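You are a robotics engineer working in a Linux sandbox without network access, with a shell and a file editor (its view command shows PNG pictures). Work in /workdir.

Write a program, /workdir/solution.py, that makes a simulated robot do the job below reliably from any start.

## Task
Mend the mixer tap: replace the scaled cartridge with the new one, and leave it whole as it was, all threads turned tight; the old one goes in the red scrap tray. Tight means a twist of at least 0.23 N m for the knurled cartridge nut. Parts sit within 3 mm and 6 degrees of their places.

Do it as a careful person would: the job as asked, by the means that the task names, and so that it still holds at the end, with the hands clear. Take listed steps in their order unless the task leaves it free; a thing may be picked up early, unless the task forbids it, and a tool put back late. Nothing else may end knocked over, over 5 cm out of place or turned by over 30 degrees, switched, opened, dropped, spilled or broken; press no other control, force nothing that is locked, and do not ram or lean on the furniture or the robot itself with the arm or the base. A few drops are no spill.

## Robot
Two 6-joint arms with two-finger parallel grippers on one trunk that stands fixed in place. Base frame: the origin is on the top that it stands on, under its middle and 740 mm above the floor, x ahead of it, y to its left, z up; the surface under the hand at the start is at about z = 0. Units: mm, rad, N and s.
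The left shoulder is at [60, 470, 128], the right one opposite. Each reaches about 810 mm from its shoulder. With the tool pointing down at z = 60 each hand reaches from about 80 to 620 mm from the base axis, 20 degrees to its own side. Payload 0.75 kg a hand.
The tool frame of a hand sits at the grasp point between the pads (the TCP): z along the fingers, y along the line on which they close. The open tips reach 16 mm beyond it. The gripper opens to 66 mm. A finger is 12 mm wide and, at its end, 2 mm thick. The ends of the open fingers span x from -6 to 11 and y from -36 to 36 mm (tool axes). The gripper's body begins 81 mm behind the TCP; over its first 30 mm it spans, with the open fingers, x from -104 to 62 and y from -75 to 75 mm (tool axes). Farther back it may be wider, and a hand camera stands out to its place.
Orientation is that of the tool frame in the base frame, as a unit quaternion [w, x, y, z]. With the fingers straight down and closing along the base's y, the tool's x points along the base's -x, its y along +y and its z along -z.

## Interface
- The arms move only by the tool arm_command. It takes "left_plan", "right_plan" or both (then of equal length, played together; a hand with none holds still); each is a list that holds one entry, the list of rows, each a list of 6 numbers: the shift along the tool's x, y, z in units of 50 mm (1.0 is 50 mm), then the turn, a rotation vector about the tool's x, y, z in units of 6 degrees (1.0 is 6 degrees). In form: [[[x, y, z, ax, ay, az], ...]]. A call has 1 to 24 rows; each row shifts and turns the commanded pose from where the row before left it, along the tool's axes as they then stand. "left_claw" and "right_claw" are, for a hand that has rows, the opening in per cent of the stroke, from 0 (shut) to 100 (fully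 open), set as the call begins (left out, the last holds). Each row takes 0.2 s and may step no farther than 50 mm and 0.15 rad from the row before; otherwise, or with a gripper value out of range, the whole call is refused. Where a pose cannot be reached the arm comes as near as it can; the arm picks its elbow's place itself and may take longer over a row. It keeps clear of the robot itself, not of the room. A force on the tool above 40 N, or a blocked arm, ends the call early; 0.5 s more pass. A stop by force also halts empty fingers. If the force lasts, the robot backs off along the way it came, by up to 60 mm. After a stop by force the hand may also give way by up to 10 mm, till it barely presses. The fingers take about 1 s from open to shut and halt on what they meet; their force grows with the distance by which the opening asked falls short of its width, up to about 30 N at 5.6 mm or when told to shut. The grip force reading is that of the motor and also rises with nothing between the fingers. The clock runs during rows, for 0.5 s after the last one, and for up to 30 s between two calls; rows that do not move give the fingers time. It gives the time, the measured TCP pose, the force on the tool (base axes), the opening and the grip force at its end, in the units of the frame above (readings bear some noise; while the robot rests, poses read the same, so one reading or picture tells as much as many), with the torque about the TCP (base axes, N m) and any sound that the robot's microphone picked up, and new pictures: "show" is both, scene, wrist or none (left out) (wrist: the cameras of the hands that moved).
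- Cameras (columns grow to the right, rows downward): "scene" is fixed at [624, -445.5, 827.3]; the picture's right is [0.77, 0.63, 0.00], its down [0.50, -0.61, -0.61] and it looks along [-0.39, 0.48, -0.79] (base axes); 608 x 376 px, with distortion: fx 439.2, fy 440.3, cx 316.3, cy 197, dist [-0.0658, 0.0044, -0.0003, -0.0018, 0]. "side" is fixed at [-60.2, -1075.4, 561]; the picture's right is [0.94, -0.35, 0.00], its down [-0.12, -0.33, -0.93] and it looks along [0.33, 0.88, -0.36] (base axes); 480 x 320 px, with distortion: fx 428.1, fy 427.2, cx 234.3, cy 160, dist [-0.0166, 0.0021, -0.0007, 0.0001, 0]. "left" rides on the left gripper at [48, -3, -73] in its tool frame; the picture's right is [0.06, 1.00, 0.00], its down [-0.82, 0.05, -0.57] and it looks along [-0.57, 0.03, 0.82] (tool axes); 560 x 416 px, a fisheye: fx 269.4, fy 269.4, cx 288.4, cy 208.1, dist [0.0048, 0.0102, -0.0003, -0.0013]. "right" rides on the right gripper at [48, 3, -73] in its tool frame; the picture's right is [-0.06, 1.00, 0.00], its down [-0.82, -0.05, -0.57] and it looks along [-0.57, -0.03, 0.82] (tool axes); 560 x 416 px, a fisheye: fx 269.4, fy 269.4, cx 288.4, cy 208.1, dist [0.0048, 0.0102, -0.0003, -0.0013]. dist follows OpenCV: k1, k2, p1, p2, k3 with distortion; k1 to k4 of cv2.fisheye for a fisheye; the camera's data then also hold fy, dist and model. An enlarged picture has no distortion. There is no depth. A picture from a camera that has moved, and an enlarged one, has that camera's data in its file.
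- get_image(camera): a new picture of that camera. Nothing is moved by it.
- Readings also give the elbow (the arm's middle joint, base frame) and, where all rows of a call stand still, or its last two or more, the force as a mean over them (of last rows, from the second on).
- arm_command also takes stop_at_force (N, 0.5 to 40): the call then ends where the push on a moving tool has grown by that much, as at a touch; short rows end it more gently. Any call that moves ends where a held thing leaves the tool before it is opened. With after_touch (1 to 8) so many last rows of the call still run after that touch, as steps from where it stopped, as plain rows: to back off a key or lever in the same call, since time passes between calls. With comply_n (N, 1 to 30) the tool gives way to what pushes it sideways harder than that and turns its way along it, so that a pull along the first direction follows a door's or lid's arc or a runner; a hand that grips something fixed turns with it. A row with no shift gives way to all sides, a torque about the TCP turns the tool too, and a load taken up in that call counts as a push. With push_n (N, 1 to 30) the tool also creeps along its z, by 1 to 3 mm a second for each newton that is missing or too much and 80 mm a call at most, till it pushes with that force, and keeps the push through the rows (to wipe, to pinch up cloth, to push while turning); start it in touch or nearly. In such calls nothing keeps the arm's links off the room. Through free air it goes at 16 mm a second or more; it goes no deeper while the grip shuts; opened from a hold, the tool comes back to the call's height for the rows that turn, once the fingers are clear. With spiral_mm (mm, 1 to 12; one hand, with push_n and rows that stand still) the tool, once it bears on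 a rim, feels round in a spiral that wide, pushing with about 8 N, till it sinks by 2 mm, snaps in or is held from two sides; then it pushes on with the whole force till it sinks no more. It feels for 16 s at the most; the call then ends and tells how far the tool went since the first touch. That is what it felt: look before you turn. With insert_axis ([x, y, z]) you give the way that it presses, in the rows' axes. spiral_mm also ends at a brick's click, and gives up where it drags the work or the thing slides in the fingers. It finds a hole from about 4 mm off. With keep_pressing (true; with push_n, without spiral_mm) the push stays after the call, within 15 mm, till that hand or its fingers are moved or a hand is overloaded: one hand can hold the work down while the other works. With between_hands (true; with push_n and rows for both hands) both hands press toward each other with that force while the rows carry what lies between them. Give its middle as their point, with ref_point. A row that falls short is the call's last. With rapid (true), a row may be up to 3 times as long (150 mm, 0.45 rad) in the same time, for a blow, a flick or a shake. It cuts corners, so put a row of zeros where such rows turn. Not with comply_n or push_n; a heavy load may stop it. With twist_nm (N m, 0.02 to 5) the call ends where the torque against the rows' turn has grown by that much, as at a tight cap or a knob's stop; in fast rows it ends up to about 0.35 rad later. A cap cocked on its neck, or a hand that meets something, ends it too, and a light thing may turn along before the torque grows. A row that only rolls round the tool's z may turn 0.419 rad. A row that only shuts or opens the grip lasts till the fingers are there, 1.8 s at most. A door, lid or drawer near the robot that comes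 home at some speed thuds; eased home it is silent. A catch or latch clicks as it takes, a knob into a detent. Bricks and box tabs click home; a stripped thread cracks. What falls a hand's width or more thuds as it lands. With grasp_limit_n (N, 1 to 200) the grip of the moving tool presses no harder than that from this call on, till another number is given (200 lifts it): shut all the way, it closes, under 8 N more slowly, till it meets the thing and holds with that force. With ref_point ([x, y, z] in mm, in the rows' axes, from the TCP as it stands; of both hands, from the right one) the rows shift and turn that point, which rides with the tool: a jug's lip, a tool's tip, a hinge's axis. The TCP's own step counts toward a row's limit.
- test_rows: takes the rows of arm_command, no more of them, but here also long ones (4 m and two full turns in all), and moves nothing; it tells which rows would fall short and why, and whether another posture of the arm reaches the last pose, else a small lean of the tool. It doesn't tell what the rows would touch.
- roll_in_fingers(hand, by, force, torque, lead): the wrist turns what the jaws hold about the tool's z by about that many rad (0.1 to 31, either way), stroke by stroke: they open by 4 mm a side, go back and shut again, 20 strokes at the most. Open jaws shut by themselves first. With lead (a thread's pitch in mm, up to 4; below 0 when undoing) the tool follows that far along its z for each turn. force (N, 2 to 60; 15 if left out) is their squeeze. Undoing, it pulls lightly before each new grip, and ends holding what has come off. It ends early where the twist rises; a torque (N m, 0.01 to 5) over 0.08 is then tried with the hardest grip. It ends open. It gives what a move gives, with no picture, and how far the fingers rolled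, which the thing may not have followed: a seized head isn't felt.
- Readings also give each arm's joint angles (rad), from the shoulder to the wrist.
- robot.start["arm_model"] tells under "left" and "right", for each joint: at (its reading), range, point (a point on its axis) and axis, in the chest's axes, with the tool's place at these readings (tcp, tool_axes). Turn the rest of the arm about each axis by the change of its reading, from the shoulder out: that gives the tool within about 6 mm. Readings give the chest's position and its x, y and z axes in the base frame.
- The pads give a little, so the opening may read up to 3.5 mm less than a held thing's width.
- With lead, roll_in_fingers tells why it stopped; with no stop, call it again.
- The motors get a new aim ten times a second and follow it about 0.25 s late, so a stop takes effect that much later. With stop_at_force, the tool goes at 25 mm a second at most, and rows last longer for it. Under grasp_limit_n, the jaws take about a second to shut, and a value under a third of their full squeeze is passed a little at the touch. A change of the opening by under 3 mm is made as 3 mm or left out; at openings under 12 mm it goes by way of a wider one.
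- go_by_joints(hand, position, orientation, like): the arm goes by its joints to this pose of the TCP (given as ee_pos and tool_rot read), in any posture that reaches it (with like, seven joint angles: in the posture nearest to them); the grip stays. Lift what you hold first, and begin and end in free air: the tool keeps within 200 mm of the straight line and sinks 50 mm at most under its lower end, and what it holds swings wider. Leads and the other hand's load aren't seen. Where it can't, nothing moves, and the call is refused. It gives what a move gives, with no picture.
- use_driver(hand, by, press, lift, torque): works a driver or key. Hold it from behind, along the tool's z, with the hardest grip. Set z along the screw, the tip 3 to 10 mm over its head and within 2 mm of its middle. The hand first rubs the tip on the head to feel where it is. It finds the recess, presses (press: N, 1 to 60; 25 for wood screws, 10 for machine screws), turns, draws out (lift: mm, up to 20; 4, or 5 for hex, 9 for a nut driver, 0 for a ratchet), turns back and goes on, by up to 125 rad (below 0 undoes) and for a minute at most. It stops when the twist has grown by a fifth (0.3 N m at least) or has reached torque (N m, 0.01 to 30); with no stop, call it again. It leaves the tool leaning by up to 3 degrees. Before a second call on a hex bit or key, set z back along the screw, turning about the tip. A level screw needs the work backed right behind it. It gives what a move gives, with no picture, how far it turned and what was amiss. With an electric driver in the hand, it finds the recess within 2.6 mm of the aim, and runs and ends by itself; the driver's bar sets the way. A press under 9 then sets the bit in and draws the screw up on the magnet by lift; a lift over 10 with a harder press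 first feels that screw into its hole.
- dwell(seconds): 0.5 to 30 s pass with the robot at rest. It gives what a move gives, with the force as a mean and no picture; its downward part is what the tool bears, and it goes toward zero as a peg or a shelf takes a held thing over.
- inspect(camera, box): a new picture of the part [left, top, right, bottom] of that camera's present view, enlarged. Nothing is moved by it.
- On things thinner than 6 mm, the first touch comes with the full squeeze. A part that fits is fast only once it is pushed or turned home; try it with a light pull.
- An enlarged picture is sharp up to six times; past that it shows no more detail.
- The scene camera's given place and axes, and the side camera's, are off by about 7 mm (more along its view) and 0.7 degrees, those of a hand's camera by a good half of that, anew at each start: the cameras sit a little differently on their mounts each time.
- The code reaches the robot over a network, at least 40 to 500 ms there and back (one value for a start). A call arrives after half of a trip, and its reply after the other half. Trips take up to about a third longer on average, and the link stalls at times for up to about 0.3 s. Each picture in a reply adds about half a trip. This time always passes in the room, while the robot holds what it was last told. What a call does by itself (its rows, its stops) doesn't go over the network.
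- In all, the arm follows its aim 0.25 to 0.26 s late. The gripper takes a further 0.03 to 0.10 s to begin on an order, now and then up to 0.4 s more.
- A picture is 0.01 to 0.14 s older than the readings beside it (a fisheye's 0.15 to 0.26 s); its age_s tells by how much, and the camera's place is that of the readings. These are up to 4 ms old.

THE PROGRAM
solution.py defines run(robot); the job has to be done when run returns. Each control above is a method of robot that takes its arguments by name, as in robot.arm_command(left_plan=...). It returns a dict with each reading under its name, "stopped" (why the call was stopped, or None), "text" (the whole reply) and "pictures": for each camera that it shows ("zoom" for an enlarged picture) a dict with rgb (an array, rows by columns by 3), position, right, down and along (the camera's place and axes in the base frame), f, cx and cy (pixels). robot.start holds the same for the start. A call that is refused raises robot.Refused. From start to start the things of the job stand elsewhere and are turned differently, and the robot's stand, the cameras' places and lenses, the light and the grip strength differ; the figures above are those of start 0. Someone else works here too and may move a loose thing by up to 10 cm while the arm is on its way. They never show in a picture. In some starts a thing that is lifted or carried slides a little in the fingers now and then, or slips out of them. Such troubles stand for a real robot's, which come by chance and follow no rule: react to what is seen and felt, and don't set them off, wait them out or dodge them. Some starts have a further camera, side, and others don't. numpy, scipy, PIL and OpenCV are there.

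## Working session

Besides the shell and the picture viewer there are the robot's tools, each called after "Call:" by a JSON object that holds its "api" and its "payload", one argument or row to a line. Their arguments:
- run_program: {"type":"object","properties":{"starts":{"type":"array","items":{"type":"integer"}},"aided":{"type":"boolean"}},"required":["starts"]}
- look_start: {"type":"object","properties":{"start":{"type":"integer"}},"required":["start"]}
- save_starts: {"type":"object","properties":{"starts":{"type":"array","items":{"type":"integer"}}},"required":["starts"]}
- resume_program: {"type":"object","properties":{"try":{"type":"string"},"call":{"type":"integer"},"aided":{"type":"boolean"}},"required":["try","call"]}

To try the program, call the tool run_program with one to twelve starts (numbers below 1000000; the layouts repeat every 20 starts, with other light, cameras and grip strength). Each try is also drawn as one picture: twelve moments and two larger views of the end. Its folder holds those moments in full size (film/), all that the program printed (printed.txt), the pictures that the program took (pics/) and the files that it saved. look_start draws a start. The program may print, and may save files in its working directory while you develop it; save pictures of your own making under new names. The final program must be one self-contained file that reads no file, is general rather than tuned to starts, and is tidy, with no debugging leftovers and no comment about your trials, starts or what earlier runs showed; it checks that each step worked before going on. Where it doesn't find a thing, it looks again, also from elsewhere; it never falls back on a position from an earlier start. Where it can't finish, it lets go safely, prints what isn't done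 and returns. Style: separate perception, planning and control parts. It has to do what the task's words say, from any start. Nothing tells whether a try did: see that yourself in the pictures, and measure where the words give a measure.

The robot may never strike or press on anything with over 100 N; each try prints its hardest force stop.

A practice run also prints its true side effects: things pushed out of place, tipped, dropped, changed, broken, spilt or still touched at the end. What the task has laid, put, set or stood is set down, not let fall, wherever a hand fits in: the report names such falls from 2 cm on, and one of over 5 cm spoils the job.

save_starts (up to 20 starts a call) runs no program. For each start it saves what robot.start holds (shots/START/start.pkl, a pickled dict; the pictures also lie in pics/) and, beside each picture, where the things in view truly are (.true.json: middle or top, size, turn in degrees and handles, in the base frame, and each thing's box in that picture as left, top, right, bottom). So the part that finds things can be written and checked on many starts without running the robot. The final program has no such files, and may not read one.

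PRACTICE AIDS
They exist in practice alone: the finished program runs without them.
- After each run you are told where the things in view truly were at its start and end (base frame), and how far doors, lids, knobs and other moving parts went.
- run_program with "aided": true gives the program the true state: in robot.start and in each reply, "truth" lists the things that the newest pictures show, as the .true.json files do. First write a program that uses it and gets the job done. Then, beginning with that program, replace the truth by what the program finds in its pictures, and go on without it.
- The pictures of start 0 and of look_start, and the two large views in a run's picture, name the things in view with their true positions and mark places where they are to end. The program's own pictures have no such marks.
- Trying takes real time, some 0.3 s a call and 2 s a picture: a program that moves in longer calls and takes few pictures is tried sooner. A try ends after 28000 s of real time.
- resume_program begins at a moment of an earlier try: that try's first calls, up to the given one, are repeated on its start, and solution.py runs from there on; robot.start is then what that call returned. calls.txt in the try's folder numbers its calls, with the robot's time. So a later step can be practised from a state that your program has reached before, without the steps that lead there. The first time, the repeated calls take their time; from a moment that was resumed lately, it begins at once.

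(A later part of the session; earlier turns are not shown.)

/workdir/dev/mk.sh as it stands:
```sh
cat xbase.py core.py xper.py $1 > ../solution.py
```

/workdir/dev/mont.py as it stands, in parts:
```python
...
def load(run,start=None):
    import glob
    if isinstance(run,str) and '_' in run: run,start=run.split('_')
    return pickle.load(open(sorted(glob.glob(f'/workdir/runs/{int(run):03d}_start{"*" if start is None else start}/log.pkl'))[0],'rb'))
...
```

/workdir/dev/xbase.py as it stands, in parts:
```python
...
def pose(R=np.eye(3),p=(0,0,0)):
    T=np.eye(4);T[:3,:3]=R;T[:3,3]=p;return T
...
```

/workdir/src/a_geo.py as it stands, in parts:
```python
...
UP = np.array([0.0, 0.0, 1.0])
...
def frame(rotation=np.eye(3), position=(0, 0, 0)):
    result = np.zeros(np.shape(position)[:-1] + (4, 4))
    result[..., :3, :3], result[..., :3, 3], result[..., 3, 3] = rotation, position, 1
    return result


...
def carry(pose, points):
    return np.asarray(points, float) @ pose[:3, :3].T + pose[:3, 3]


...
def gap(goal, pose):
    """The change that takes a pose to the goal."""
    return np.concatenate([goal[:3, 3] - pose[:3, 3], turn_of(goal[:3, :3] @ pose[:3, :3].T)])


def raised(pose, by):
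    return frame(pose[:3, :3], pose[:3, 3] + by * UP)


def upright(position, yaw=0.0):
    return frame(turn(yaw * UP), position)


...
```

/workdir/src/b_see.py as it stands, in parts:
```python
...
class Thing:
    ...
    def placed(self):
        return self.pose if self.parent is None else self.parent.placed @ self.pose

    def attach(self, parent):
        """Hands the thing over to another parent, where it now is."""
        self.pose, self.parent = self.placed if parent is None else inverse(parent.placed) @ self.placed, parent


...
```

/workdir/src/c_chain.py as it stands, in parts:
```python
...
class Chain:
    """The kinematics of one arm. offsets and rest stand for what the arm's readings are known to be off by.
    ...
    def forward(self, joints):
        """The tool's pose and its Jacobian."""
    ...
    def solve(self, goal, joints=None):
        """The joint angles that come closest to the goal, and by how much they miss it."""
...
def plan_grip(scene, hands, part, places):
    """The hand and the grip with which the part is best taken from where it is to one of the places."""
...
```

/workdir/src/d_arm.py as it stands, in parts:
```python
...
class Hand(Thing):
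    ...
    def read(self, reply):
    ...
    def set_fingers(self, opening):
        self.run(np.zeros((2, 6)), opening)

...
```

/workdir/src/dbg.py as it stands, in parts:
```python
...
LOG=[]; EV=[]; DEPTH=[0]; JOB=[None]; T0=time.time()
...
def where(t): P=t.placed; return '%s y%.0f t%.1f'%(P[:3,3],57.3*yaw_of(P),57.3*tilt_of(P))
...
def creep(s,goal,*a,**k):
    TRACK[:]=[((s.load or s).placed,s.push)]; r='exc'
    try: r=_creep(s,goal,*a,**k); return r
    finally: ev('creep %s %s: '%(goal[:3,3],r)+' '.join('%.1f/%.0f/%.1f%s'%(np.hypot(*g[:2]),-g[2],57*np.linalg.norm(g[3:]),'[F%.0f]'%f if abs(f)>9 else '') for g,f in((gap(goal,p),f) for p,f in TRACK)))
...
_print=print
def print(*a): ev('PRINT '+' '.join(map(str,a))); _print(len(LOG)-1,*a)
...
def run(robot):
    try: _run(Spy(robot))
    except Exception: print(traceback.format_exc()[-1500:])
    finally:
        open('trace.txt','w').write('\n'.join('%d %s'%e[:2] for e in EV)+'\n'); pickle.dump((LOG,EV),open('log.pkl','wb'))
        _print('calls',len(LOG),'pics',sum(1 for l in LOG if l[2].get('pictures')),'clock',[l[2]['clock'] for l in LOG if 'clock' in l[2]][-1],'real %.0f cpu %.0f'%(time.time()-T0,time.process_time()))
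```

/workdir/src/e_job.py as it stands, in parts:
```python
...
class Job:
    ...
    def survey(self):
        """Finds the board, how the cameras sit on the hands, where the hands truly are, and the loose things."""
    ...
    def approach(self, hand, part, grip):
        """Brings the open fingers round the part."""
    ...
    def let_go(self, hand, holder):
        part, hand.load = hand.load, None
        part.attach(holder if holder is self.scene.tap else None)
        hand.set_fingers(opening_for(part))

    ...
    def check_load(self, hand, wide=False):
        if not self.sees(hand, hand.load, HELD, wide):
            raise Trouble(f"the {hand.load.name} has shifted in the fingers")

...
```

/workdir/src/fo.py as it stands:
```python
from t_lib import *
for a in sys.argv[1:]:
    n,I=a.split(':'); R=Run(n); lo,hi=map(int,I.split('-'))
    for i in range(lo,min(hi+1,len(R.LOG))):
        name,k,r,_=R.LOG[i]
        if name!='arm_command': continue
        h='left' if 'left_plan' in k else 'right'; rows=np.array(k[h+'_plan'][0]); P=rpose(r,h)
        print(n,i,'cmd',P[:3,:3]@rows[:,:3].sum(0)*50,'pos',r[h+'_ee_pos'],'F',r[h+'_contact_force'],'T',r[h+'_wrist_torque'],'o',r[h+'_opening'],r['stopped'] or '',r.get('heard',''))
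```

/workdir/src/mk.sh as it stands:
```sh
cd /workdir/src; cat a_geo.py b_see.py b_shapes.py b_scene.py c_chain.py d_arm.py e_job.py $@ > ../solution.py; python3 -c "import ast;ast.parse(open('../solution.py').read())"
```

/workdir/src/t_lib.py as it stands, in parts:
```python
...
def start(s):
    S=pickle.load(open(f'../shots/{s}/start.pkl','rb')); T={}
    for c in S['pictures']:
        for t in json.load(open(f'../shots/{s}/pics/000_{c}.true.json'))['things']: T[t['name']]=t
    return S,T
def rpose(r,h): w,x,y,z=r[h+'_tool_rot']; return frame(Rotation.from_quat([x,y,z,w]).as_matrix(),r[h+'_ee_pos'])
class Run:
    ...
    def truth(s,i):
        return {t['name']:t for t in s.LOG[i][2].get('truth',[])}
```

```bash
cd /workdir; grep -H -o -E '^[0-9]+ .*heard: [a-z]+' runs/025*/trace.txt | sed -E 's/ +!!.*heard/ heard/'; cd src; cat > tr.py <<'E'
from t_lib import *
R=Run(sys.argv[1]); last=None
for i,l in enumerate(R.LOG):
    T=R.truth(i); t=[v for k,v in T.items() if sys.argv[2] in k]
    if t:
        t=t[0]; tap=T.get('basin mixer tap',{}); cur=(t['centre'],t['yaw'],t['tilt'],t['foot_top_z'],tap.get('yaw'))
        if cur!=last and i>=int(sys.argv[3]): print(i,*cur)
        last=cur
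E
for s in 16 11; do python3 tr.py 25_$s 'new cart' 240; done; python3 tr.py 25_16 lever 440;  python3 fo.py 25_16:455-468 25_11:565-576 25_0:588-600| cut -c1-150; cat ../runs/025_start16/*.json 2>/dev/null | head -c 600; ls ../runs/025_start16
```

```text
runs/025_start0/trace.txt:35 heard: pop
runs/025_start11/trace.txt:106 heard: pop
runs/025_start13/trace.txt:29 heard: pop
runs/025_start16/trace.txt:31 heard: pop
runs/025_start16/trace.txt:37 heard: thud
240 [321.0, 29.0, 159.0] -1.0 0 [129.0, 188.0] -90.0
241 [319.0, 30.0, 156.0] -1.0 1 [127.0, 185.0] -90.0
242 [319.0, 31.0, 155.0] -1.0 1 [126.0, 185.0] -90.0
243 [319.0, 31.0, 155.0] -1.0 1 [126.0, 184.0] -90.0
244 [319.0, 30.0, 152.0] -4.0 1 [123.0, 181.0] -90.0
245 [319.0, 31.0, 149.0] -4.0 1 [120.0, 179.0] -90.0
246 [320.0, 29.0, 148.0] -4.0 1 [119.0, 178.0] -90.0
247 [320.0, 29.0, 149.0] -4.0 1 [119.0, 178.0] -90.0
249 [320.0, 29.0, 147.0] -4.0 2 [118.0, 177.0] -90.0
250 [320.0, 30.0, 144.0] -4.0 2 [114.0, 173.0] -90.0
251 [320.0, 29.0, 141.0] -4.0 3 [111.0, 170.0] -90.0
252 [320.0, 30.0, 135.0] -4.0 1 [106.0, 164.0] -90.0
253 [320.0, 30.0, 132.0] -4.0 1 [102.0, 161.0] -90.0
254 [320.0, 30.0, 130.0] -4.0 0 [101.0, 159.0] -90.0
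325 [320.0, 31.0, 130.0] -4.0 0 [101.0, 159.0] -90.0
336 [320.0, 31.0, 130.0] -4.0 0 [101.0, 160.0] -90.0
337 [320.0, 31.0, 130.0] -4.0 0 [101.0, 159.0] -90.0
351 [319.0, 32.0, 130.0] -4.0 0 [101.0, 160.0] -90.0
352 [319.0, 31.0, 130.0] -4.0 0 [101.0, 159.0] -90.0
282 [207.0, 204.0, 38.0] -143.0 0 [9.0, 67.0] None
283 [207.0, 204.0, 38.0] -143.0 0 [9.0, 67.0] -89.0
338 [206.0, 209.0, 67.0] -143.0 0 [38.0, 96.0] -89.0
339 [206.0, 205.0, 93.0] -143.0 1 [64.0, 122.0] -89.0
340 [231.0, 49.0, 155.0] -166.0 0 [125.0, 184.0] -89.0
341 [222.0, -19.0, 169.0] -179.0 0 [140.0, 198.0] -89.0
345 [221.0, -20.0, 161.0] 178.0 1 [132.0, 191.0] -89.0
346 [220.0, -20.0, 160.0] 178.0 1 [130.0, 189.0] -89.0
347 [220.0, -19.0, 157.0] 178.0 2 [128.0, 187.0] -89.0
348 [220.0, -19.0, 157.0] 178.0 2 [127.0, 187.0] -89.0
350 [220.0, -18.0, 154.0] 176.0 3 [124.0, 183.0] -89.0
351 [221.0, -20.0, 151.0] 176.0 3 [121.0, 181.0] -89.0
353 [221.0, -20.0, 151.0] 176.0 3 [122.0, 181.0] -89.0
354 [221.0, -20.0, 151.0] 176.0 3 [121.0, 181.0] -89.0
355 [222.0, -20.0, 149.0] 176.0 1 [120.0, 178.0] -89.0
356 [221.0, -18.0, 149.0] 176.0 0 [120.0, 178.0] -89.0
357 [221.0, -18.0, 146.0] 176.0 0 [117.0, 175.0] -89.0
358 [221.0, -18.0, 145.0] 176.0 0 [116.0, 174.0] -89.0
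359 [221.0, -19.0, 143.0] 176.0 0 [114.0, 172.0] -89.0
360 [220.0, -18.0, 140.0] 176.0 0 [111.0, 169.0] -89.0
361 [220.0, -18.0, 136.0] 176.0 0 [107.0, 165.0] -89.0
362 [220.0, -18.0, 134.0] 176.0 0 [105.0, 163.0] -89.0
363 [220.0, -18.0, 132.0] 176.0 0 [102.0, 161.0] -89.0
364 [220.0, -18.0, 130.0] 176.0 0 [101.0, 159.0] -89.0
408 [220.0, -19.0, 130.0] 176.0 0 [101.0, 159.0] -89.0
418 [220.0, -19.0, 130.0] 176.0 0 [101.0, 159.0] None
420 [220.0, -19.0, 130.0] 176.0 0 [101.0, 159.0] -89.0
472 [220.0, -19.0, 130.0] 176.0 0 [101.0, 159.0] -90.0
473 [220.0, -19.0, 130.0] 175.0 0 [101.0, 159.0] -90.0
539 [220.0, -19.0, 130.0] 175.0 0 [101.0, 159.0] None
540 [220.0, -19.0, 130.0] 175.0 0 [101.0, 159.0] -90.0
585 [220.0, -19.0, 130.0] 175.0 0 [101.0, 159.0] None
440 [372.0, 106.0, 20.0] -121.0 0 [9.0, 31.0] -90.0
441 [370.0, 108.0, 41.0] -121.0 0 [30.0, 53.0] -90.0
442 [371.0, 109.0, 71.0] -121.0 1 [60.0, 82.0] -90.0
443 [371.0, 107.0, 75.0] -121.0 1 [64.0, 87.0] -90.0
444 [297.0, 33.0, 224.0] -91.0 1 [212.0, 235.0] -90.0
445 [290.0, 29.0, 198.0] -89.0 0 [187.0, 209.0] -90.0
449 [290.0, 32.0, 190.0] -90.0 1 [179.0, 202.0] -90.0
450 [289.0, 32.0, 181.0] -90.0 2 [169.0, 193.0] -90.0
451 [289.0, 32.0, 181.0] -90.0 2 [169.0, 194.0] -90.0
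452 [290.0, 30.0, 179.0] -90.0 2 [167.0, 192.0] -90.0
455 [290.0, 32.0, 176.0] -90.0 2 [163.0, 189.0] -90.0
456 [290.0, 31.0, 174.0] -90.0 2 [162.0, 187.0] -90.0
457 [290.0, 32.0, 174.0] -90.0 2 [162.0, 187.0] -90.0
458 [290.0, 31.0, 172.0] -90.0 2 [159.0, 184.0] -90.0
459 [290.0, 31.0, 171.0] -90.0 2 [159.0, 184.0] -90.0
460 [290.0, 32.0, 168.0] -90.0 2 [155.0, 180.0] -90.0
461 [290.0, 31.0, 165.0] -90.0 2 [152.0, 178.0] -90.0
462 [290.0, 31.0, 162.0] -90.0 2 [149.0, 174.0] -90.0
463 [290.0, 31.0, 159.0] -90.0 2 [146.0, 172.0] -90.0
464 [290.0, 32.0, 158.0] -90.0 2 [145.0, 171.0] -90.0
465 [290.0, 31.0, 157.0] -90.0 2 [144.0, 170.0] -90.0
466 [290.0, 31.0, 156.0] -89.0 2 [143.0, 169.0] -90.0
467 [290.0, 31.0, 157.0] -90.0 0 [146.0, 168.0] -90.0
25_16 455 cmd [-0.28  1.12 -2.98] pos [319.3, 30.9, 181.1] F [4.3, -4.9, -3.0] T [-0.14, -0.09, 0.06] o 39.3  
25_16 456 cmd [-0.09 -0.2  -3.01] pos [319.4, 30.7, 179.3] F [11.3, -13.3, 3.0] T [0.28, 0.24, -0.13] o 39.3  
25_16 457 cmd [-0.25  0.04 -1.32] pos [319.4, 30.8, 179.3] F [12.7, -14.8, 2.2] T [0.09, 0.24, -0.08] o 39.3  
25_16 458 cmd [-0.16 -0.19 -1.32] pos [319.4, 30.6, 176.8] F [12.6, -14.0, 3.1] T [0.18, 0.28, -0.14] o 39.3  
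25_16 459 cmd [-0.23  0.12 -2.99] pos [319.4, 30.5, 176.4] F [8.7, -11.1, 2.2] T [0.12, -0.06, -0.05] o 39.3  
25_16 460 cmd [-0.28  0.28 -2.99] pos [319.2, 31.0, 173.1] F [14.2, -16.2, 5.5] T [0.18, 0.25, -0.14] o 39.3  
25_16 461 cmd [-0.08 -0.15 -3.01] pos [319.3, 30.9, 170.1] F [11.7, -13.6, 2.5] T [0.18, 0.27, -0.12] o 39.3  
25_16 462 cmd [-0.27 -0.02 -3.  ] pos [319.3, 31.0, 166.9] F [13.7, -16.6, 4.0] T [0.21, 0.21, -0.12] o 39.3  
25_16 463 cmd [-0.28 -0.09 -3.  ] pos [319.6, 30.9, 164.2] F [13.6, -16.3, 4.3] T [0.2, 0.2, -0.13] o 39.3  
25_16 464 cmd [-0.58  0.01 -2.69] pos [319.2, 31.0, 163.4] F [11.9, -14.2, 2.1] T [0.22, 0.11, -0.1] o 39.3  
25_16 465 cmd [-0.18 -0.09 -1.89] pos [319.7, 30.9, 162.0] F [13.4, -15.4, 5.5] T [0.33, 0.16, -0.15] o 39.3  
25_16 466 cmd [0. 0. 0.] pos [319.6, 31.0, 161.2] F [3.7, -2.3, 12.4] T [0.32, 0.25, -0.11] o 39.3  
25_16 467 cmd [0. 0. 0.] pos [317.6, 31.2, 155.3] F [1.7, -0.7, 5.1] T [0.21, 0.32, -0.11] o 64.4  
25_16 468 cmd [ 0.09 -0.06  9.83] pos [316.7, 32.4, 157.9] F [-8.8, 9.5, -5.0] T [-0.32, -0.1, 0.13] o 64.4  
25_11 565 cmd [ 0.19  0.6  -1.65] pos [226.1, -18.9, 190.2] F [1.5, -3.5, 4.4] T [0.12, 0.13, 0.03] o 38.0  
25_11 568 cmd [ 0.72 -0.15 -2.78] pos [226.7, -19.3, 187.2] F [1.8, -5.2, 4.5] T [0.22, 0.17, 0.03] o 38.0  
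25_11 569 cmd [ 0.13  0.3  -2.8 ] pos [226.8, -18.9, 183.8] F [-1.5, 5.1, -0.8] T [-0.15, 0.08, -0.06] o 38.0  
25_11 570 cmd [ 0.08 -0.19 -2.77] pos [226.9, -19.3, 181.6] F [0.3, -0.6, 3.0] T [0.28, 0.12, 0.05] o 38.0  
25_11 571 cmd [-0.41  0.03 -2.94] pos [226.9, -18.6, 178.0] F [3.8, -16.9, 12.5] T [0.41, 0.04, 0.05] o 38.0  
25_11 572 cmd [ 0.17 -0.44 -2.84] pos [227.2, -18.5, 177.9] F [3.6, -11.8, 13.6] T [0.4, 0.03, 0.03] o 38.0  
25_11 573 cmd [-0.06 -0.11  2.97] pos [227.5, -18.3, 175.4] F [-5.0, 19.6, -7.3] T [-0.2, -0.16, -0.01] o 38.0  
25_11 574 cmd [0. 0. 0.] pos [227.8, -18.1, 166.7] F [0.8, -4.0, 18.2] T [0.23, 0.14, -0.05] o 38.0  
25_11 575 cmd [0. 0. 0.] pos [227.7, -17.8, 167.2] F [-2.0, 8.7, -3.9] T [-0.26, -0.05, -0.06] o 64.0  
25_11 576 cmd [-0.04  0.01  9.84] pos [227.3, -18.0, 166.4] F [-5.1, 18.6, -6.4] T [-0.23, -0.17, -0.04] o 64.0  
25_0 588 cmd [ 0.34  0.33 -2.97] pos [373.1, -25.2, 171.9] F [0.2, -1.3, 2.3] T [0.19, 0.07, 0.01] o 39.2  
25_0 589 cmd [ 0.24 -0.3  -2.95] pos [373.7, -25.7, 169.0] F [-0.8, 0.4, 3.5] T [0.21, 0.23, 0.08] o 39.2  
25_0 590 cmd [-0.24  0.19 -3.09] pos [373.4, -25.5, 166.4] F [2.2, -4.3, 3.3] T [0.23, 0.19, 0.06] o 39.2  
25_0 591 cmd [-0.09 -0.05 -2.09] pos [373.7, -25.9, 166.1] F [4.1, -7.2, 8.9] T [0.24, 0.22, 0.03] o 39.2  
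25_0 592 cmd [-0.27  0.41 -1.99] pos [373.7, -25.9, 166.1] F [3.7, -7.2, 11.8] T [0.27, 0.19, 0.08] o 39.2  
25_0 593 cmd [-0.39  0.48 -1.94] pos [373.7, -25.8, 166.0] F [1.3, -2.7, 7.6] T [0.11, -0.12, -0.01] o 39.2  
25_0 594 cmd [-0.36  0.4  -1.83] pos [373.6, -25.6, 166.0] F [4.5, -9.0, 12.0] T [0.24, 0.07, 0.07] o 39.2  
25_0 595 cmd [-0.26  0.38 -1.76] pos [373.5, -25.6, 166.0] F [3.6, -6.8, 11.0] T [0.2, 0.14, 0.08] o 39.2  
25_0 596 cmd [-0.24  0.34 -1.62] pos [373.6, -25.6, 166.0] F [3.6, -7.8, 13.5] T [0.23, 0.2, 0.06] o 39.2  
25_0 597 cmd [ 0.67  0.51 10.88] pos [373.0, -24.9, 166.3] F [-5.2, 8.9, -5.3] T [-0.38, -0.32, -0.08] o 39.2  
25_0 598 cmd [0. 0. 0.] pos [373.7, -25.4, 165.8] F [2.5, -5.3, 15.9] T [0.31, 0.2, 0.05] o 39.2  
25_0 599 cmd [0. 0. 0.] pos [374.6, -25.9, 163.2] F [0.9, -2.7, 21.9] T [0.34, 0.2, 0.03] o 39.2  
25_0 600 cmd [0. 0. 0.] pos [371.4, -25.7, 140.1] F [-0.4, -1.3, 3.0] T [-0.12, -0.2, -0.1] o 64.2  
calls.txt
film
film.png
log.pkl
pics
printed.txt
solution.py
trace.txt
```

```bash
cd /workdir/src; cat > x1.py <<'E'

def ramp(hand,way,top,step=2.5,most=26,until=None):
    out=[]; z0=hand.pose[2,3]; n=0
    for n in range(1,most):
        st=hand.run([np.r_[way*step*hand.pose[2,:3],0,0,0],np.zeros(6),np.zeros(6)]); r=LOG[-1][2]
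        t={x['name']:x for x in r.get('truth',[])}; L=t.get('mixer lever',{}); T=t.get('basin mixer tap',{})
        out.append('%.0f:%.1f'%(hand.push,hand.pose[2,3]-z0)+('<%s>'%r['heard'] if r.get('heard') else '')+('T' if T and T['foot_top_z'][1]>117 else '')+('STOP' if st else ''))
        if st or abs(hand.push)>top or (way>0 and hand.pose[2,3]-z0>6): break
    back=0 if st else n*step-way*(hand.pose[2,3]-z0)
    if back>3 and not (way>0 and hand.pose[2,3]-z0>6): hand.run(np.tile(np.r_[-way*(back-2)/4*hand.pose[2,:3],0,0,0],(4,1)))
    hand.slack[:]=0
    _print('up' if way>0 else 'down',' '.join(out),L.get('foot_top_z'),L.get('tilt'))
def lev(): L=[x for x in LOG[-1][2]['truth'] if x['name']=='mixer lever']; return L and (L[0]['centre'],L[0]['foot_top_z'],L[0]['tilt'])
def jobrun(self):
    scene=self.scene; self.survey(); part=scene.lever
    hand,grip=plan_grip(scene,self.hands,part,[(scene.tap,part.pose)]); self.approach(hand,part,grip); hand.set_fingers(0); part.attach(hand); hand.load=part
    goal=lambda h:scene.tap.placed@upright(h*UP)
    for trial in range(2):
        ramp(hand,1,30)
        hand.creep(goal(166),8); self.check_load(hand); hand.creep(goal(162),3,0.6); hand.creep(goal(146.5),3); _print('in',where(part),lev())
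        if trial==0: ramp(hand,-1,32)
    self.let_go(hand,scene.tap); _print('loose',lev()); hand.creep(raised(hand.pose,28),10); hand.set_fingers(0)
    tip=upright(carry(scene.tap.placed,168*UP))@frame(hand.pose[:3,:3])@frame(position=[-4,0,-16]); hand.creep(tip,4); ramp(hand,-1,32); hand.creep(raised(hand.pose,20),10); _print('pressed',lev())
    self.approach(hand,part,grip); hand.set_fingers(0); ramp(hand,1,30)
Job.run=jobrun
E
sh mk.sh dbg.py x1.py
```

```text
(no output)
```

Call:
{"api": "run_program", "payload": {
  "starts": [16,11,3,5],
  "aided": true
}}

```text
start 16: the program ran to its end; ended at 117 s after 81 calls; force stops 0; side effects: mixer lever is still touched; mixer lever does not stay where it was left; picture: runs/026_start16/film.png
truly, at the start (base frame, mm): new cartridge middle [317.0, 202.0, 38.0], turned -78.0 degrees; cartridge cover middle [320.0, 30.0, 124.0], turned -90.0 degrees; mixer lever middle [291.0, 30.0, 156.0], turned -90.0 degrees; mixer scrap top [255.0, -175.0, 13.0], turned -90.0 degrees; basin mixer tap middle [292.0, 30.0, 63.0], turned -90.0 degrees; red scrap tray middle [255.0, -175.0, 20.0], turned -90.0 degrees; grey work board middle [310.0, 30.0, 11.0], turned -90.0 degrees; tap leaflet middle [591.0, 32.0, 133.0], turned -90.0 degrees
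truly, at the end (base frame, mm): new cartridge middle [317.0, 202.0, 38.0], turned -78.0 degrees; cartridge cover middle [320.0, 29.0, 124.0], turned -90.0 degrees; mixer lever middle [289.0, 33.0, 190.0], turned -95.0 degrees; scaled cartridge middle [320.0, 30.0, 130.0], turned -90.0 degrees; mixer scrap top [255.0, -175.0, 13.0], turned -90.0 degrees; basin mixer tap middle [291.0, 30.0, 63.0], turned -90.0 degrees; grey work board middle [310.0, 30.0, 11.0], turned -90.0 degrees; red scrap tray middle [255.0, -175.0, 20.0], turned -90.0 degrees; tap leaflet middle [591.0, 32.0, 133.0], turned -90.0 degrees
up -4:0.0 -10:-0.0 -15:0.1 -17:0.3T -17:0.4T -21:0.9T -22:1.6T -8:8.9<pop> [152.0, 176.0] 2
in [ -0.4  -0.3 146.7] y-0 t1.3 ([290.0, 30.0, 158.0], [147.0, 170.0], 1)
down 3:-0.4 4:-0.5 4:-0.4 8:-0.5 9:-0.5 10:-0.7 10:-0.7 14:-0.9 15:-1.0 16:-1.1 18:-1.2 19:-1.2 20:-1.6 22:-1.9 22:-3.3 21:-6.3 23:-7.4 22:-9.5 24:-10.9 28:-11.0 29:-11.0 32:-11.0 36:-11.0 [146.0, 168.0] 0
up -8:0.9 -7:3.3 -6:6.0 [161.0, 187.0] 2
81 Not done: the lever has shifted in the fingers
calls 82 pics 13 clock 116.9 real 161 cpu 5

start 11: the program ran to its end; ended at 118 s after 86 calls; force stops 0; side effects: mixer lever is still touched; picture: runs/026_start11/film.png
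truly, at the start (base frame, mm): new cartridge middle [207.0, 204.0, 38.0], turned -143.0 degrees; cartridge cover middle [220.0, -20.0, 124.0], turned -90.0 degrees; mixer lever middle [191.0, -20.0, 156.0], turned -90.0 degrees; mixer scrap top [155.0, -225.0, 13.0], turned -90.0 degrees; basin mixer tap middle [192.0, -20.0, 63.0], turned -90.0 degrees; grey work board middle [210.0, -20.0, 11.0], turned -90.0 degrees; red scrap tray middle [155.0, -225.0, 20.0], turned -90.0 degrees; tap leaflet middle [487.0, -27.0, 133.0], turned -87.0 degrees
truly, at the end (base frame, mm): new cartridge middle [207.0, 204.0, 38.0], turned -143.0 degrees; cartridge cover middle [222.0, -22.0, 125.0], turned -87.0 degrees; mixer lever middle [193.0, -24.0, 156.0], turned -87.0 degrees; mixer scrap top [155.0, -225.0, 13.0], turned -90.0 degrees; basin mixer tap middle [194.0, -23.0, 63.0], turned -87.0 degrees; grey work board middle [210.0, -20.0, 11.0], turned -90.0 degrees; red scrap tray middle [155.0, -225.0, 20.0], turned -90.0 degrees; tap leaflet middle [487.0, -27.0, 133.0], turned -87.0 degrees
up -0:0.0 -5:-0.0 -11:-0.0 -14:0.1 -15:0.0 -18:0.4 -20:0.5 -24:0.9T -24:1.2T -8:6.8<pop> [149.0, 174.0] 2
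in [ -0.4   0.6 146.9] y0 t2.3 ([192.0, -22.0, 158.0], [145.0, 171.0], 3)
down 7:-0.1 9:-0.1 9:-0.4 10:-0.6 13:-0.8 15:-0.9 16:-1.0 18:-1.1 18:-1.2 21:-1.3 22:-1.9 25:-2.5 25:-3.2 24:-5.9<snap> 24:-7.8 24:-9.7 28:-11.1 31:-11.1 35:-11.0 [145.0, 167.0] 0
up -14:0.2T -16:0.4T -19:1.1T -20:1.3T -23:2.2T -24:2.8T -26:3.3T -27:4.3T -28:6.2T [145.0, 170.0] 2
86 Not done: the lever has shifted in the fingers
calls 87 pics 14 clock 117.7 real 160 cpu 5

start 3: the program ran to its end; ended at 119 s after 79 calls; force stops 0; side effects: mixer lever is still touched; picture: runs/026_start3/film.png
truly, at the start (base frame, mm): new cartridge middle [301.0, 169.0, 38.0], turned 121.0 degrees; cartridge cover middle [270.0, 30.0, 124.0], turned -90.0 degrees; mixer lever middle [241.0, 30.0, 156.0], turned -90.0 degrees; mixer scrap top [205.0, -175.0, 13.0], turned -90.0 degrees; basin mixer tap middle [242.0, 30.0, 63.0], turned -90.0 degrees; red scrap tray middle [205.0, -175.0, 20.0], turned -90.0 degrees; grey work board middle [260.0, 30.0, 11.0], turned -90.0 degrees; tap leaflet middle [523.0, -12.0, 133.0], turned -89.0 degrees
truly, at the end (base frame, mm): new cartridge middle [301.0, 169.0, 38.0], turned 121.0 degrees; cartridge cover middle [270.0, 30.0, 124.0], turned -90.0 degrees; mixer lever middle [241.0, 30.0, 186.0], turned -92.0 degrees; scaled cartridge middle [270.0, 30.0, 130.0], turned -90.0 degrees; mixer scrap top [205.0, -175.0, 13.0], turned -90.0 degrees; basin mixer tap middle [242.0, 30.0, 63.0], turned -90.0 degrees; grey work board middle [260.0, 30.0, 11.0], turned -90.0 degrees; tap leaflet middle [523.0, -12.0, 133.0], turned -89.0 degrees; red scrap tray middle [205.0, -175.0, 20.0], turned -90.0 degrees
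up -5:0.0 -13:0.1 -14:-0.0 -17:0.0 -19:0.2 -7:5.5<pop> -6:8.4 [153.0, 176.0] 0
in [  0.2   0.4 146.6] y0 t0.4 ([241.0, 30.0, 158.0], [146.0, 169.0], 1)
down 5:-0.1 6:-0.1 9:-0.1 10:-0.2 10:-0.2 13:-0.3 13:-0.4 15:-0.4 16:-0.8 18:-0.8 19:-0.8 20:-1.0 23:-1.0 24:-1.8 24:-3.5 24:-5.5 25:-7.8 28:-8.2 31:-8.2 34:-8.3 [146.0, 168.0] 0
up -8:2.5 -6:6.1 [158.0, 183.0] 3
79 Not done: the lever has shifted in the fingers
calls 80 pics 13 clock 118.1 real 155 cpu 5

start 5: the program ran to its end; ended at 201 s after 140 calls; force stops 0; side effects: mixer lever is still touched; picture: runs/026_start5/film.png
truly, at the start (base frame, mm): new cartridge middle [262.0, 220.0, 38.0], turned -61.0 degrees; cartridge cover middle [320.0, 30.0, 124.0], turned -90.0 degrees; mixer lever middle [291.0, 30.0, 156.0], turned -90.0 degrees; mixer scrap top [255.0, -175.0, 13.0], turned -90.0 degrees; basin mixer tap middle [292.0, 30.0, 63.0], turned -90.0 degrees; red scrap tray middle [255.0, -175.0, 20.0], turned -90.0 degrees; grey work board middle [310.0, 30.0, 11.0], turned -90.0 degrees; tap leaflet middle [574.0, -16.0, 133.0], turned -87.0 degrees
truly, at the end (base frame, mm): new cartridge middle [263.0, 219.0, 38.0], turned -61.0 degrees; cartridge cover middle [325.0, 30.0, 124.0], turned -93.0 degrees; mixer lever middle [297.0, 32.0, 166.0], turned -93.0 degrees; scaled cartridge middle [326.0, 30.0, 130.0], turned -92.0 degrees; mixer scrap top [256.0, -176.0, 13.0], turned -90.0 degrees; basin mixer tap middle [297.0, 31.0, 63.0], turned -92.0 degrees; grey work board middle [311.0, 29.0, 11.0], turned -90.0 degrees; tap leaflet middle [574.0, -16.0, 133.0], turned -87.0 degrees; red scrap tray middle [256.0, -176.0, 20.0], turned -90.0 degrees
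up -5:0.1 -7:0.1 -5:0.2 -11:0.3 -14:0.7T -16:1.0T -15:1.8T -6:9.7<pop> [153.0, 177.0] 1
in [  0.3  -0.5 146.1] y-0 t0.4 ([291.0, 31.0, 158.0], [146.0, 169.0], 1)
down 7:-0.0 8:-0.1 9:-0.1 11:-0.3 12:-0.3 14:-0.4 16:-0.5 17:-1.0 18:-1.0 20:-1.2 21:-1.4 24:-1.5 24:-2.7 26:-3.5 27:-4.5 29:-4.6 32:-4.7 [146.0, 168.0] 0
up -9:1.5 -10:3.3 -10:6.8 [152.0, 178.0] 3
in [  0.8  -0.1 147.4] y-0 t2.1 ([290.0, 32.0, 160.0], [148.0, 172.0], 1)
loose ([291.0, 31.0, 157.0], [146.0, 168.0], 0)
down 10:0.2T 12:0.4T 17:0.5T 17:0.3T 19:-0.5T 21:-0.5T 22:-0.6T 24:-0.8T 26:-1.1T 27:-4.0T 24:-4.7<snap>T 26:-6.1T 27:-9.6T 27:-11.9T 30:-12.1T 32:-12.3 33:-12.4 [145.0, 167.0] 0
pressed ([296.0, 30.0, 157.0], [145.0, 168.0], 0)
up -3:0.0 -14:0.1 -17:0.8T -18:1.5T -23:2.1T -25:2.3T -7:10.7<pop> [152.0, 179.0] 3
calls 141 pics 16 clock 201.2 real 276 cpu 5
```

```bash
cd /workdir/src; cat > k1.py <<'E'
from t_lib import *
exec(open('c_chain.py').read())
for n in ('26_16','26_11','26_3','26_5'):
    R=Run(n); S=R.LOG[0][2]; ch=Chain(S,'left',np.eye(4)); seq=[]; cur=[]
    for i,(name,k,r,_) in enumerate(R.LOG):
        if name=='arm_command' and 'left_plan' in k and len(k['left_plan'][0])==3 and not np.any(k['left_plan'][0][1]): cur.append(i)
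        elif cur: seq.append(cur); cur=[]
    for cur in seq:
        if len(cur)<7: continue
        rows=[]; C=rpose(R.LOG[cur[0]-1][2],'left') if 'left_ee_pos' in R.LOG[cur[0]-1][2] else None; qc=None
        for i in cur:
            k,r=R.LOG[i][1:3]; C=C@frame(position=np.array(k['left_plan'][0][0][:3])*50)
            q=np.array(r['left_joint angles'])[ch.moving]; P,J=ch.forward(q); q=q+np.linalg.solve(J,gap(rpose(r,'left'),P)); dq=np.linalg.solve(J,gap(C,rpose(r,'left')))
            tau=-J.T@np.r_[np.array(r['left_contact_force'])*1e-3,r['left_wrist_torque']]; rows.append(np.r_[dq*1e3,tau,r['left_contact_force']])
        rows=np.array(rows); print(n,cur[0],'K',np.array([np.polyfit(rows[:,j]*1e-3,rows[:,6+j],1)[0] for j in range(6)]).round(0),'dq',rows[-1,:6].round(0),'F',rows[-1,12:])
        if n=='26_3' or (n=='26_5' and cur[0]>90): print(rows[:,[1,7,2,8,4,10,12,13,14]])
E
python3 k1.py; python3 - <<'E'
import pickle
S=pickle.load(open('/workdir/shots/0/start.pkl','rb')); print(S['arm_model']['left'])
E
```

```text
26_16 28 K [ 10. 236. 275.  84.  14.  12.] dq [ -0. -19.  -4.   0.  -1.   2.] F [-1.1  2.7 -7.7]
26_16 51 K [ -3. 265. 132.  -4. 143.  10.] dq [ -1.  63.  44.  -2. -14.  -4.] F [ 1.8 -5.9 35.6]
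26_3 29 K [ 118.  117.  440.   50. -178.    8.] dq [  1.  -9. -15.  -2.   8.  -1.] F [-2.   3.1 -5.5]
[[  0.95  -1.28  -9.91  -2.8    8.96  -1.51  -5.2    9.3   -4.6 ]
 [  0.24  -5.   -16.83  -6.31  15.32  -2.53  -8.2   15.2  -13.1 ]
 [ -2.37  -5.55 -21.12  -6.3   18.13  -2.19  -7.8   13.9  -14.2 ]
 [ -6.76  -6.91 -22.14  -7.24  17.68  -2.32  -8.8   14.3  -17.  ]
 [-10.52  -7.79 -23.92  -8.01  17.61  -2.52  -8.9   15.8  -19.  ]
 [ -9.99  -2.68 -15.59  -2.35   7.2   -0.39  -2.5    4.    -6.8 ]
 [ -9.3   -2.13 -15.33  -1.83   7.63  -0.26  -2.     3.1   -5.5 ]]
26_3 51 K [ 76. 236. 154.  49. 165.  15.] dq [ 4. 59. 39. -1. -9. -1.] F [ 3.9 -8.3 34.5]
[[  4.81   1.42   0.08   4.96   2.26   3.51   9.3  -17.8    5.4 ]
 [  9.25   1.77   1.21   4.47   1.05   2.8    7.4  -15.1    6.  ]
 [ 12.03   3.06   4.8    5.39  -1.01   2.9    7.9  -15.5    8.7 ]
 [ 15.32   3.51   7.31   5.3   -1.18   2.56   7.3  -13.9    9.5 ]
 [ 20.65   4.09   6.77   5.71  -0.35   2.63   7.3  -13.9   10.5 ]
 [ 23.02   5.27  10.97   6.02  -2.49   2.18   6.3  -12.5   13.  ]
 [ 27.2    5.41  12.01   6.21  -2.07   2.29   6.5  -12.6   13.2 ]
 [ 32.55   6.22  11.39   6.11   0.35   1.71   5.3  -10.2   14.7 ]
 [ 33.25   6.9   17.23   6.45  -3.38   1.63   5.5   -9.6   16.1 ]
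 [ 39.89   7.75  14.58   7.02  -0.22   1.7    4.7  -10.    17.7 ]
 [ 43.81   8.53  16.31   7.28  -0.24   1.48   3.8   -9.3   19.3 ]
 [ 44.8    9.17  22.29   7.32  -4.39   1.16   4.2   -7.3   20.5 ]
 [ 47.65  10.23  25.57   7.85  -4.87   1.04   3.9   -6.7   22.6 ]
 [ 52.16  11.07  23.68   8.6   -1.86   1.27   4.7   -7.2   24.3 ]
 [ 50.5   11.05  28.97   8.41  -5.46   1.13   4.5   -6.3   24.1 ]
 [ 50.97  11.07  29.69   8.39  -5.15   1.1    3.8   -6.5   24.1 ]
 [ 49.68  11.33  32.4    8.3   -6.55   0.86   3.6   -5.4   24.6 ]
 [ 53.64  12.59  32.59   9.95  -5.08   1.56   5.2   -8.8   27.6 ]
 [ 55.07  14.16  38.53  10.75  -9.62   1.37   5.3   -7.9   30.9 ]
 [ 59.28  15.81  39.37  11.7   -9.     1.24   3.9   -8.3   34.5 ]]
26_5 32 K [ 191.  276.  218.   50. -200.    4.] dq [ -0. -15.  -8.  -0.   4.  -5.] F [ 0.6  0.7 -6.5]
26_5 54 K [ 86. 262. 141.  21. 109.  13.] dq [  2.  52.  36.   2. -17.  -3.] F [ 3.7 -4.9 32.4]
26_5 100 K [ 16. 364. 115. -22.  89.   2.] dq [  7.  28.  51.   2. -27.  13.] F [-9.2 14.5 33.2]
[[ -1.07   4.86  10.76   1.08  -8.23  -2.04  -5.3    6.     9.8 ]
 [  0.22   6.01  17.45   2.12 -10.62  -1.71  -3.3    5.2   12.3 ]
 [  2.44   8.15  22.23   4.04  -9.01  -1.07  -2.6    2.3   16.8 ]
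 [  4.9    8.7   25.63   3.37 -10.65  -2.01  -4.7    6.6   17.4 ]
 [ 10.97   9.57  21.12   4.15  -9.38  -1.74  -3.8    5.9   19.2 ]
 [ 13.96  10.44  23.96   4.38 -10.96  -2.01  -6.     6.3   20.8 ]
 [ 16.88  11.3   26.86   4.59 -11.11  -2.28  -7.     7.6   22.3 ]
 [ 17.78  12.11  32.96   4.84 -15.18  -2.49  -5.8    9.6   23.8 ]
 [ 20.91  13.2   34.99   5.25 -17.5   -2.72  -6.8   10.4   25.9 ]
 [ 21.53  13.59  32.66   5.38 -15.76  -2.8   -6.6   11.1   26.7 ]
 [ 21.92  12.68  37.68   4.02 -16.99  -3.47  -9.4   13.9   24.3 ]
 [ 19.83  13.62  44.73   4.93 -21.95  -3.15  -9.    12.3   26.4 ]
 [ 19.91  13.7   41.4    5.05 -21.54  -3.04  -8.2   12.4   26.6 ]
 [ 20.28  13.75  41.47   5.42 -21.97  -2.72  -7.4   11.    26.9 ]
 [ 22.22  15.55  45.7    6.48 -23.84  -2.73  -8.6   10.6   30.5 ]
 [ 28.59  16.27  42.44   7.19 -19.9   -2.45  -7.2   10.2   32.  ]
 [ 28.02  17.02  51.35   6.6  -26.76  -3.41  -9.2   14.5   33.2 ]]
{'at': [1.04737, 0.23195, 0.00017, 1.0465, 0.00017, 1.8785, 1.04196], 'range': [[-3.05433, 3.05433], [-1.81514, 1.22173], [0.0, 0.0], [0.03491, 3.10669], [-3.05433, 3.05433], [-1.8326, 2.19911], [-3.05433, 3.05433]], 'point': [[60.0, 470.0, -48.0], [60.0, 470.0, 0.0], [60.0, 470.0, 0.0], [123.4, 360.1, 278.3], [219.2, 194.2, 335.9], [267.0, 111.2, 364.8], [266.2, 112.6, 260.0]], 'axis': [[0.0, 0.0, -1.0], [0.8661, 0.4998, 0.0], [0.0, 0.0, 0.0], [0.8661, 0.4998, 0.0], [-0.4786, 0.8294, -0.2882], [0.8662, 0.4998, -0.0001], [0.0078, -0.0133, 0.9999]], 'slides': [False, False, False, False, False, False, False], 'tcp': [265.5, 113.9, 165.0], 'tool_axes': [[-1.0, 0.0047, 0.0071], [0.0048, 0.9999, 0.0133], [-0.007, 0.0133, -0.9999]]}
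```

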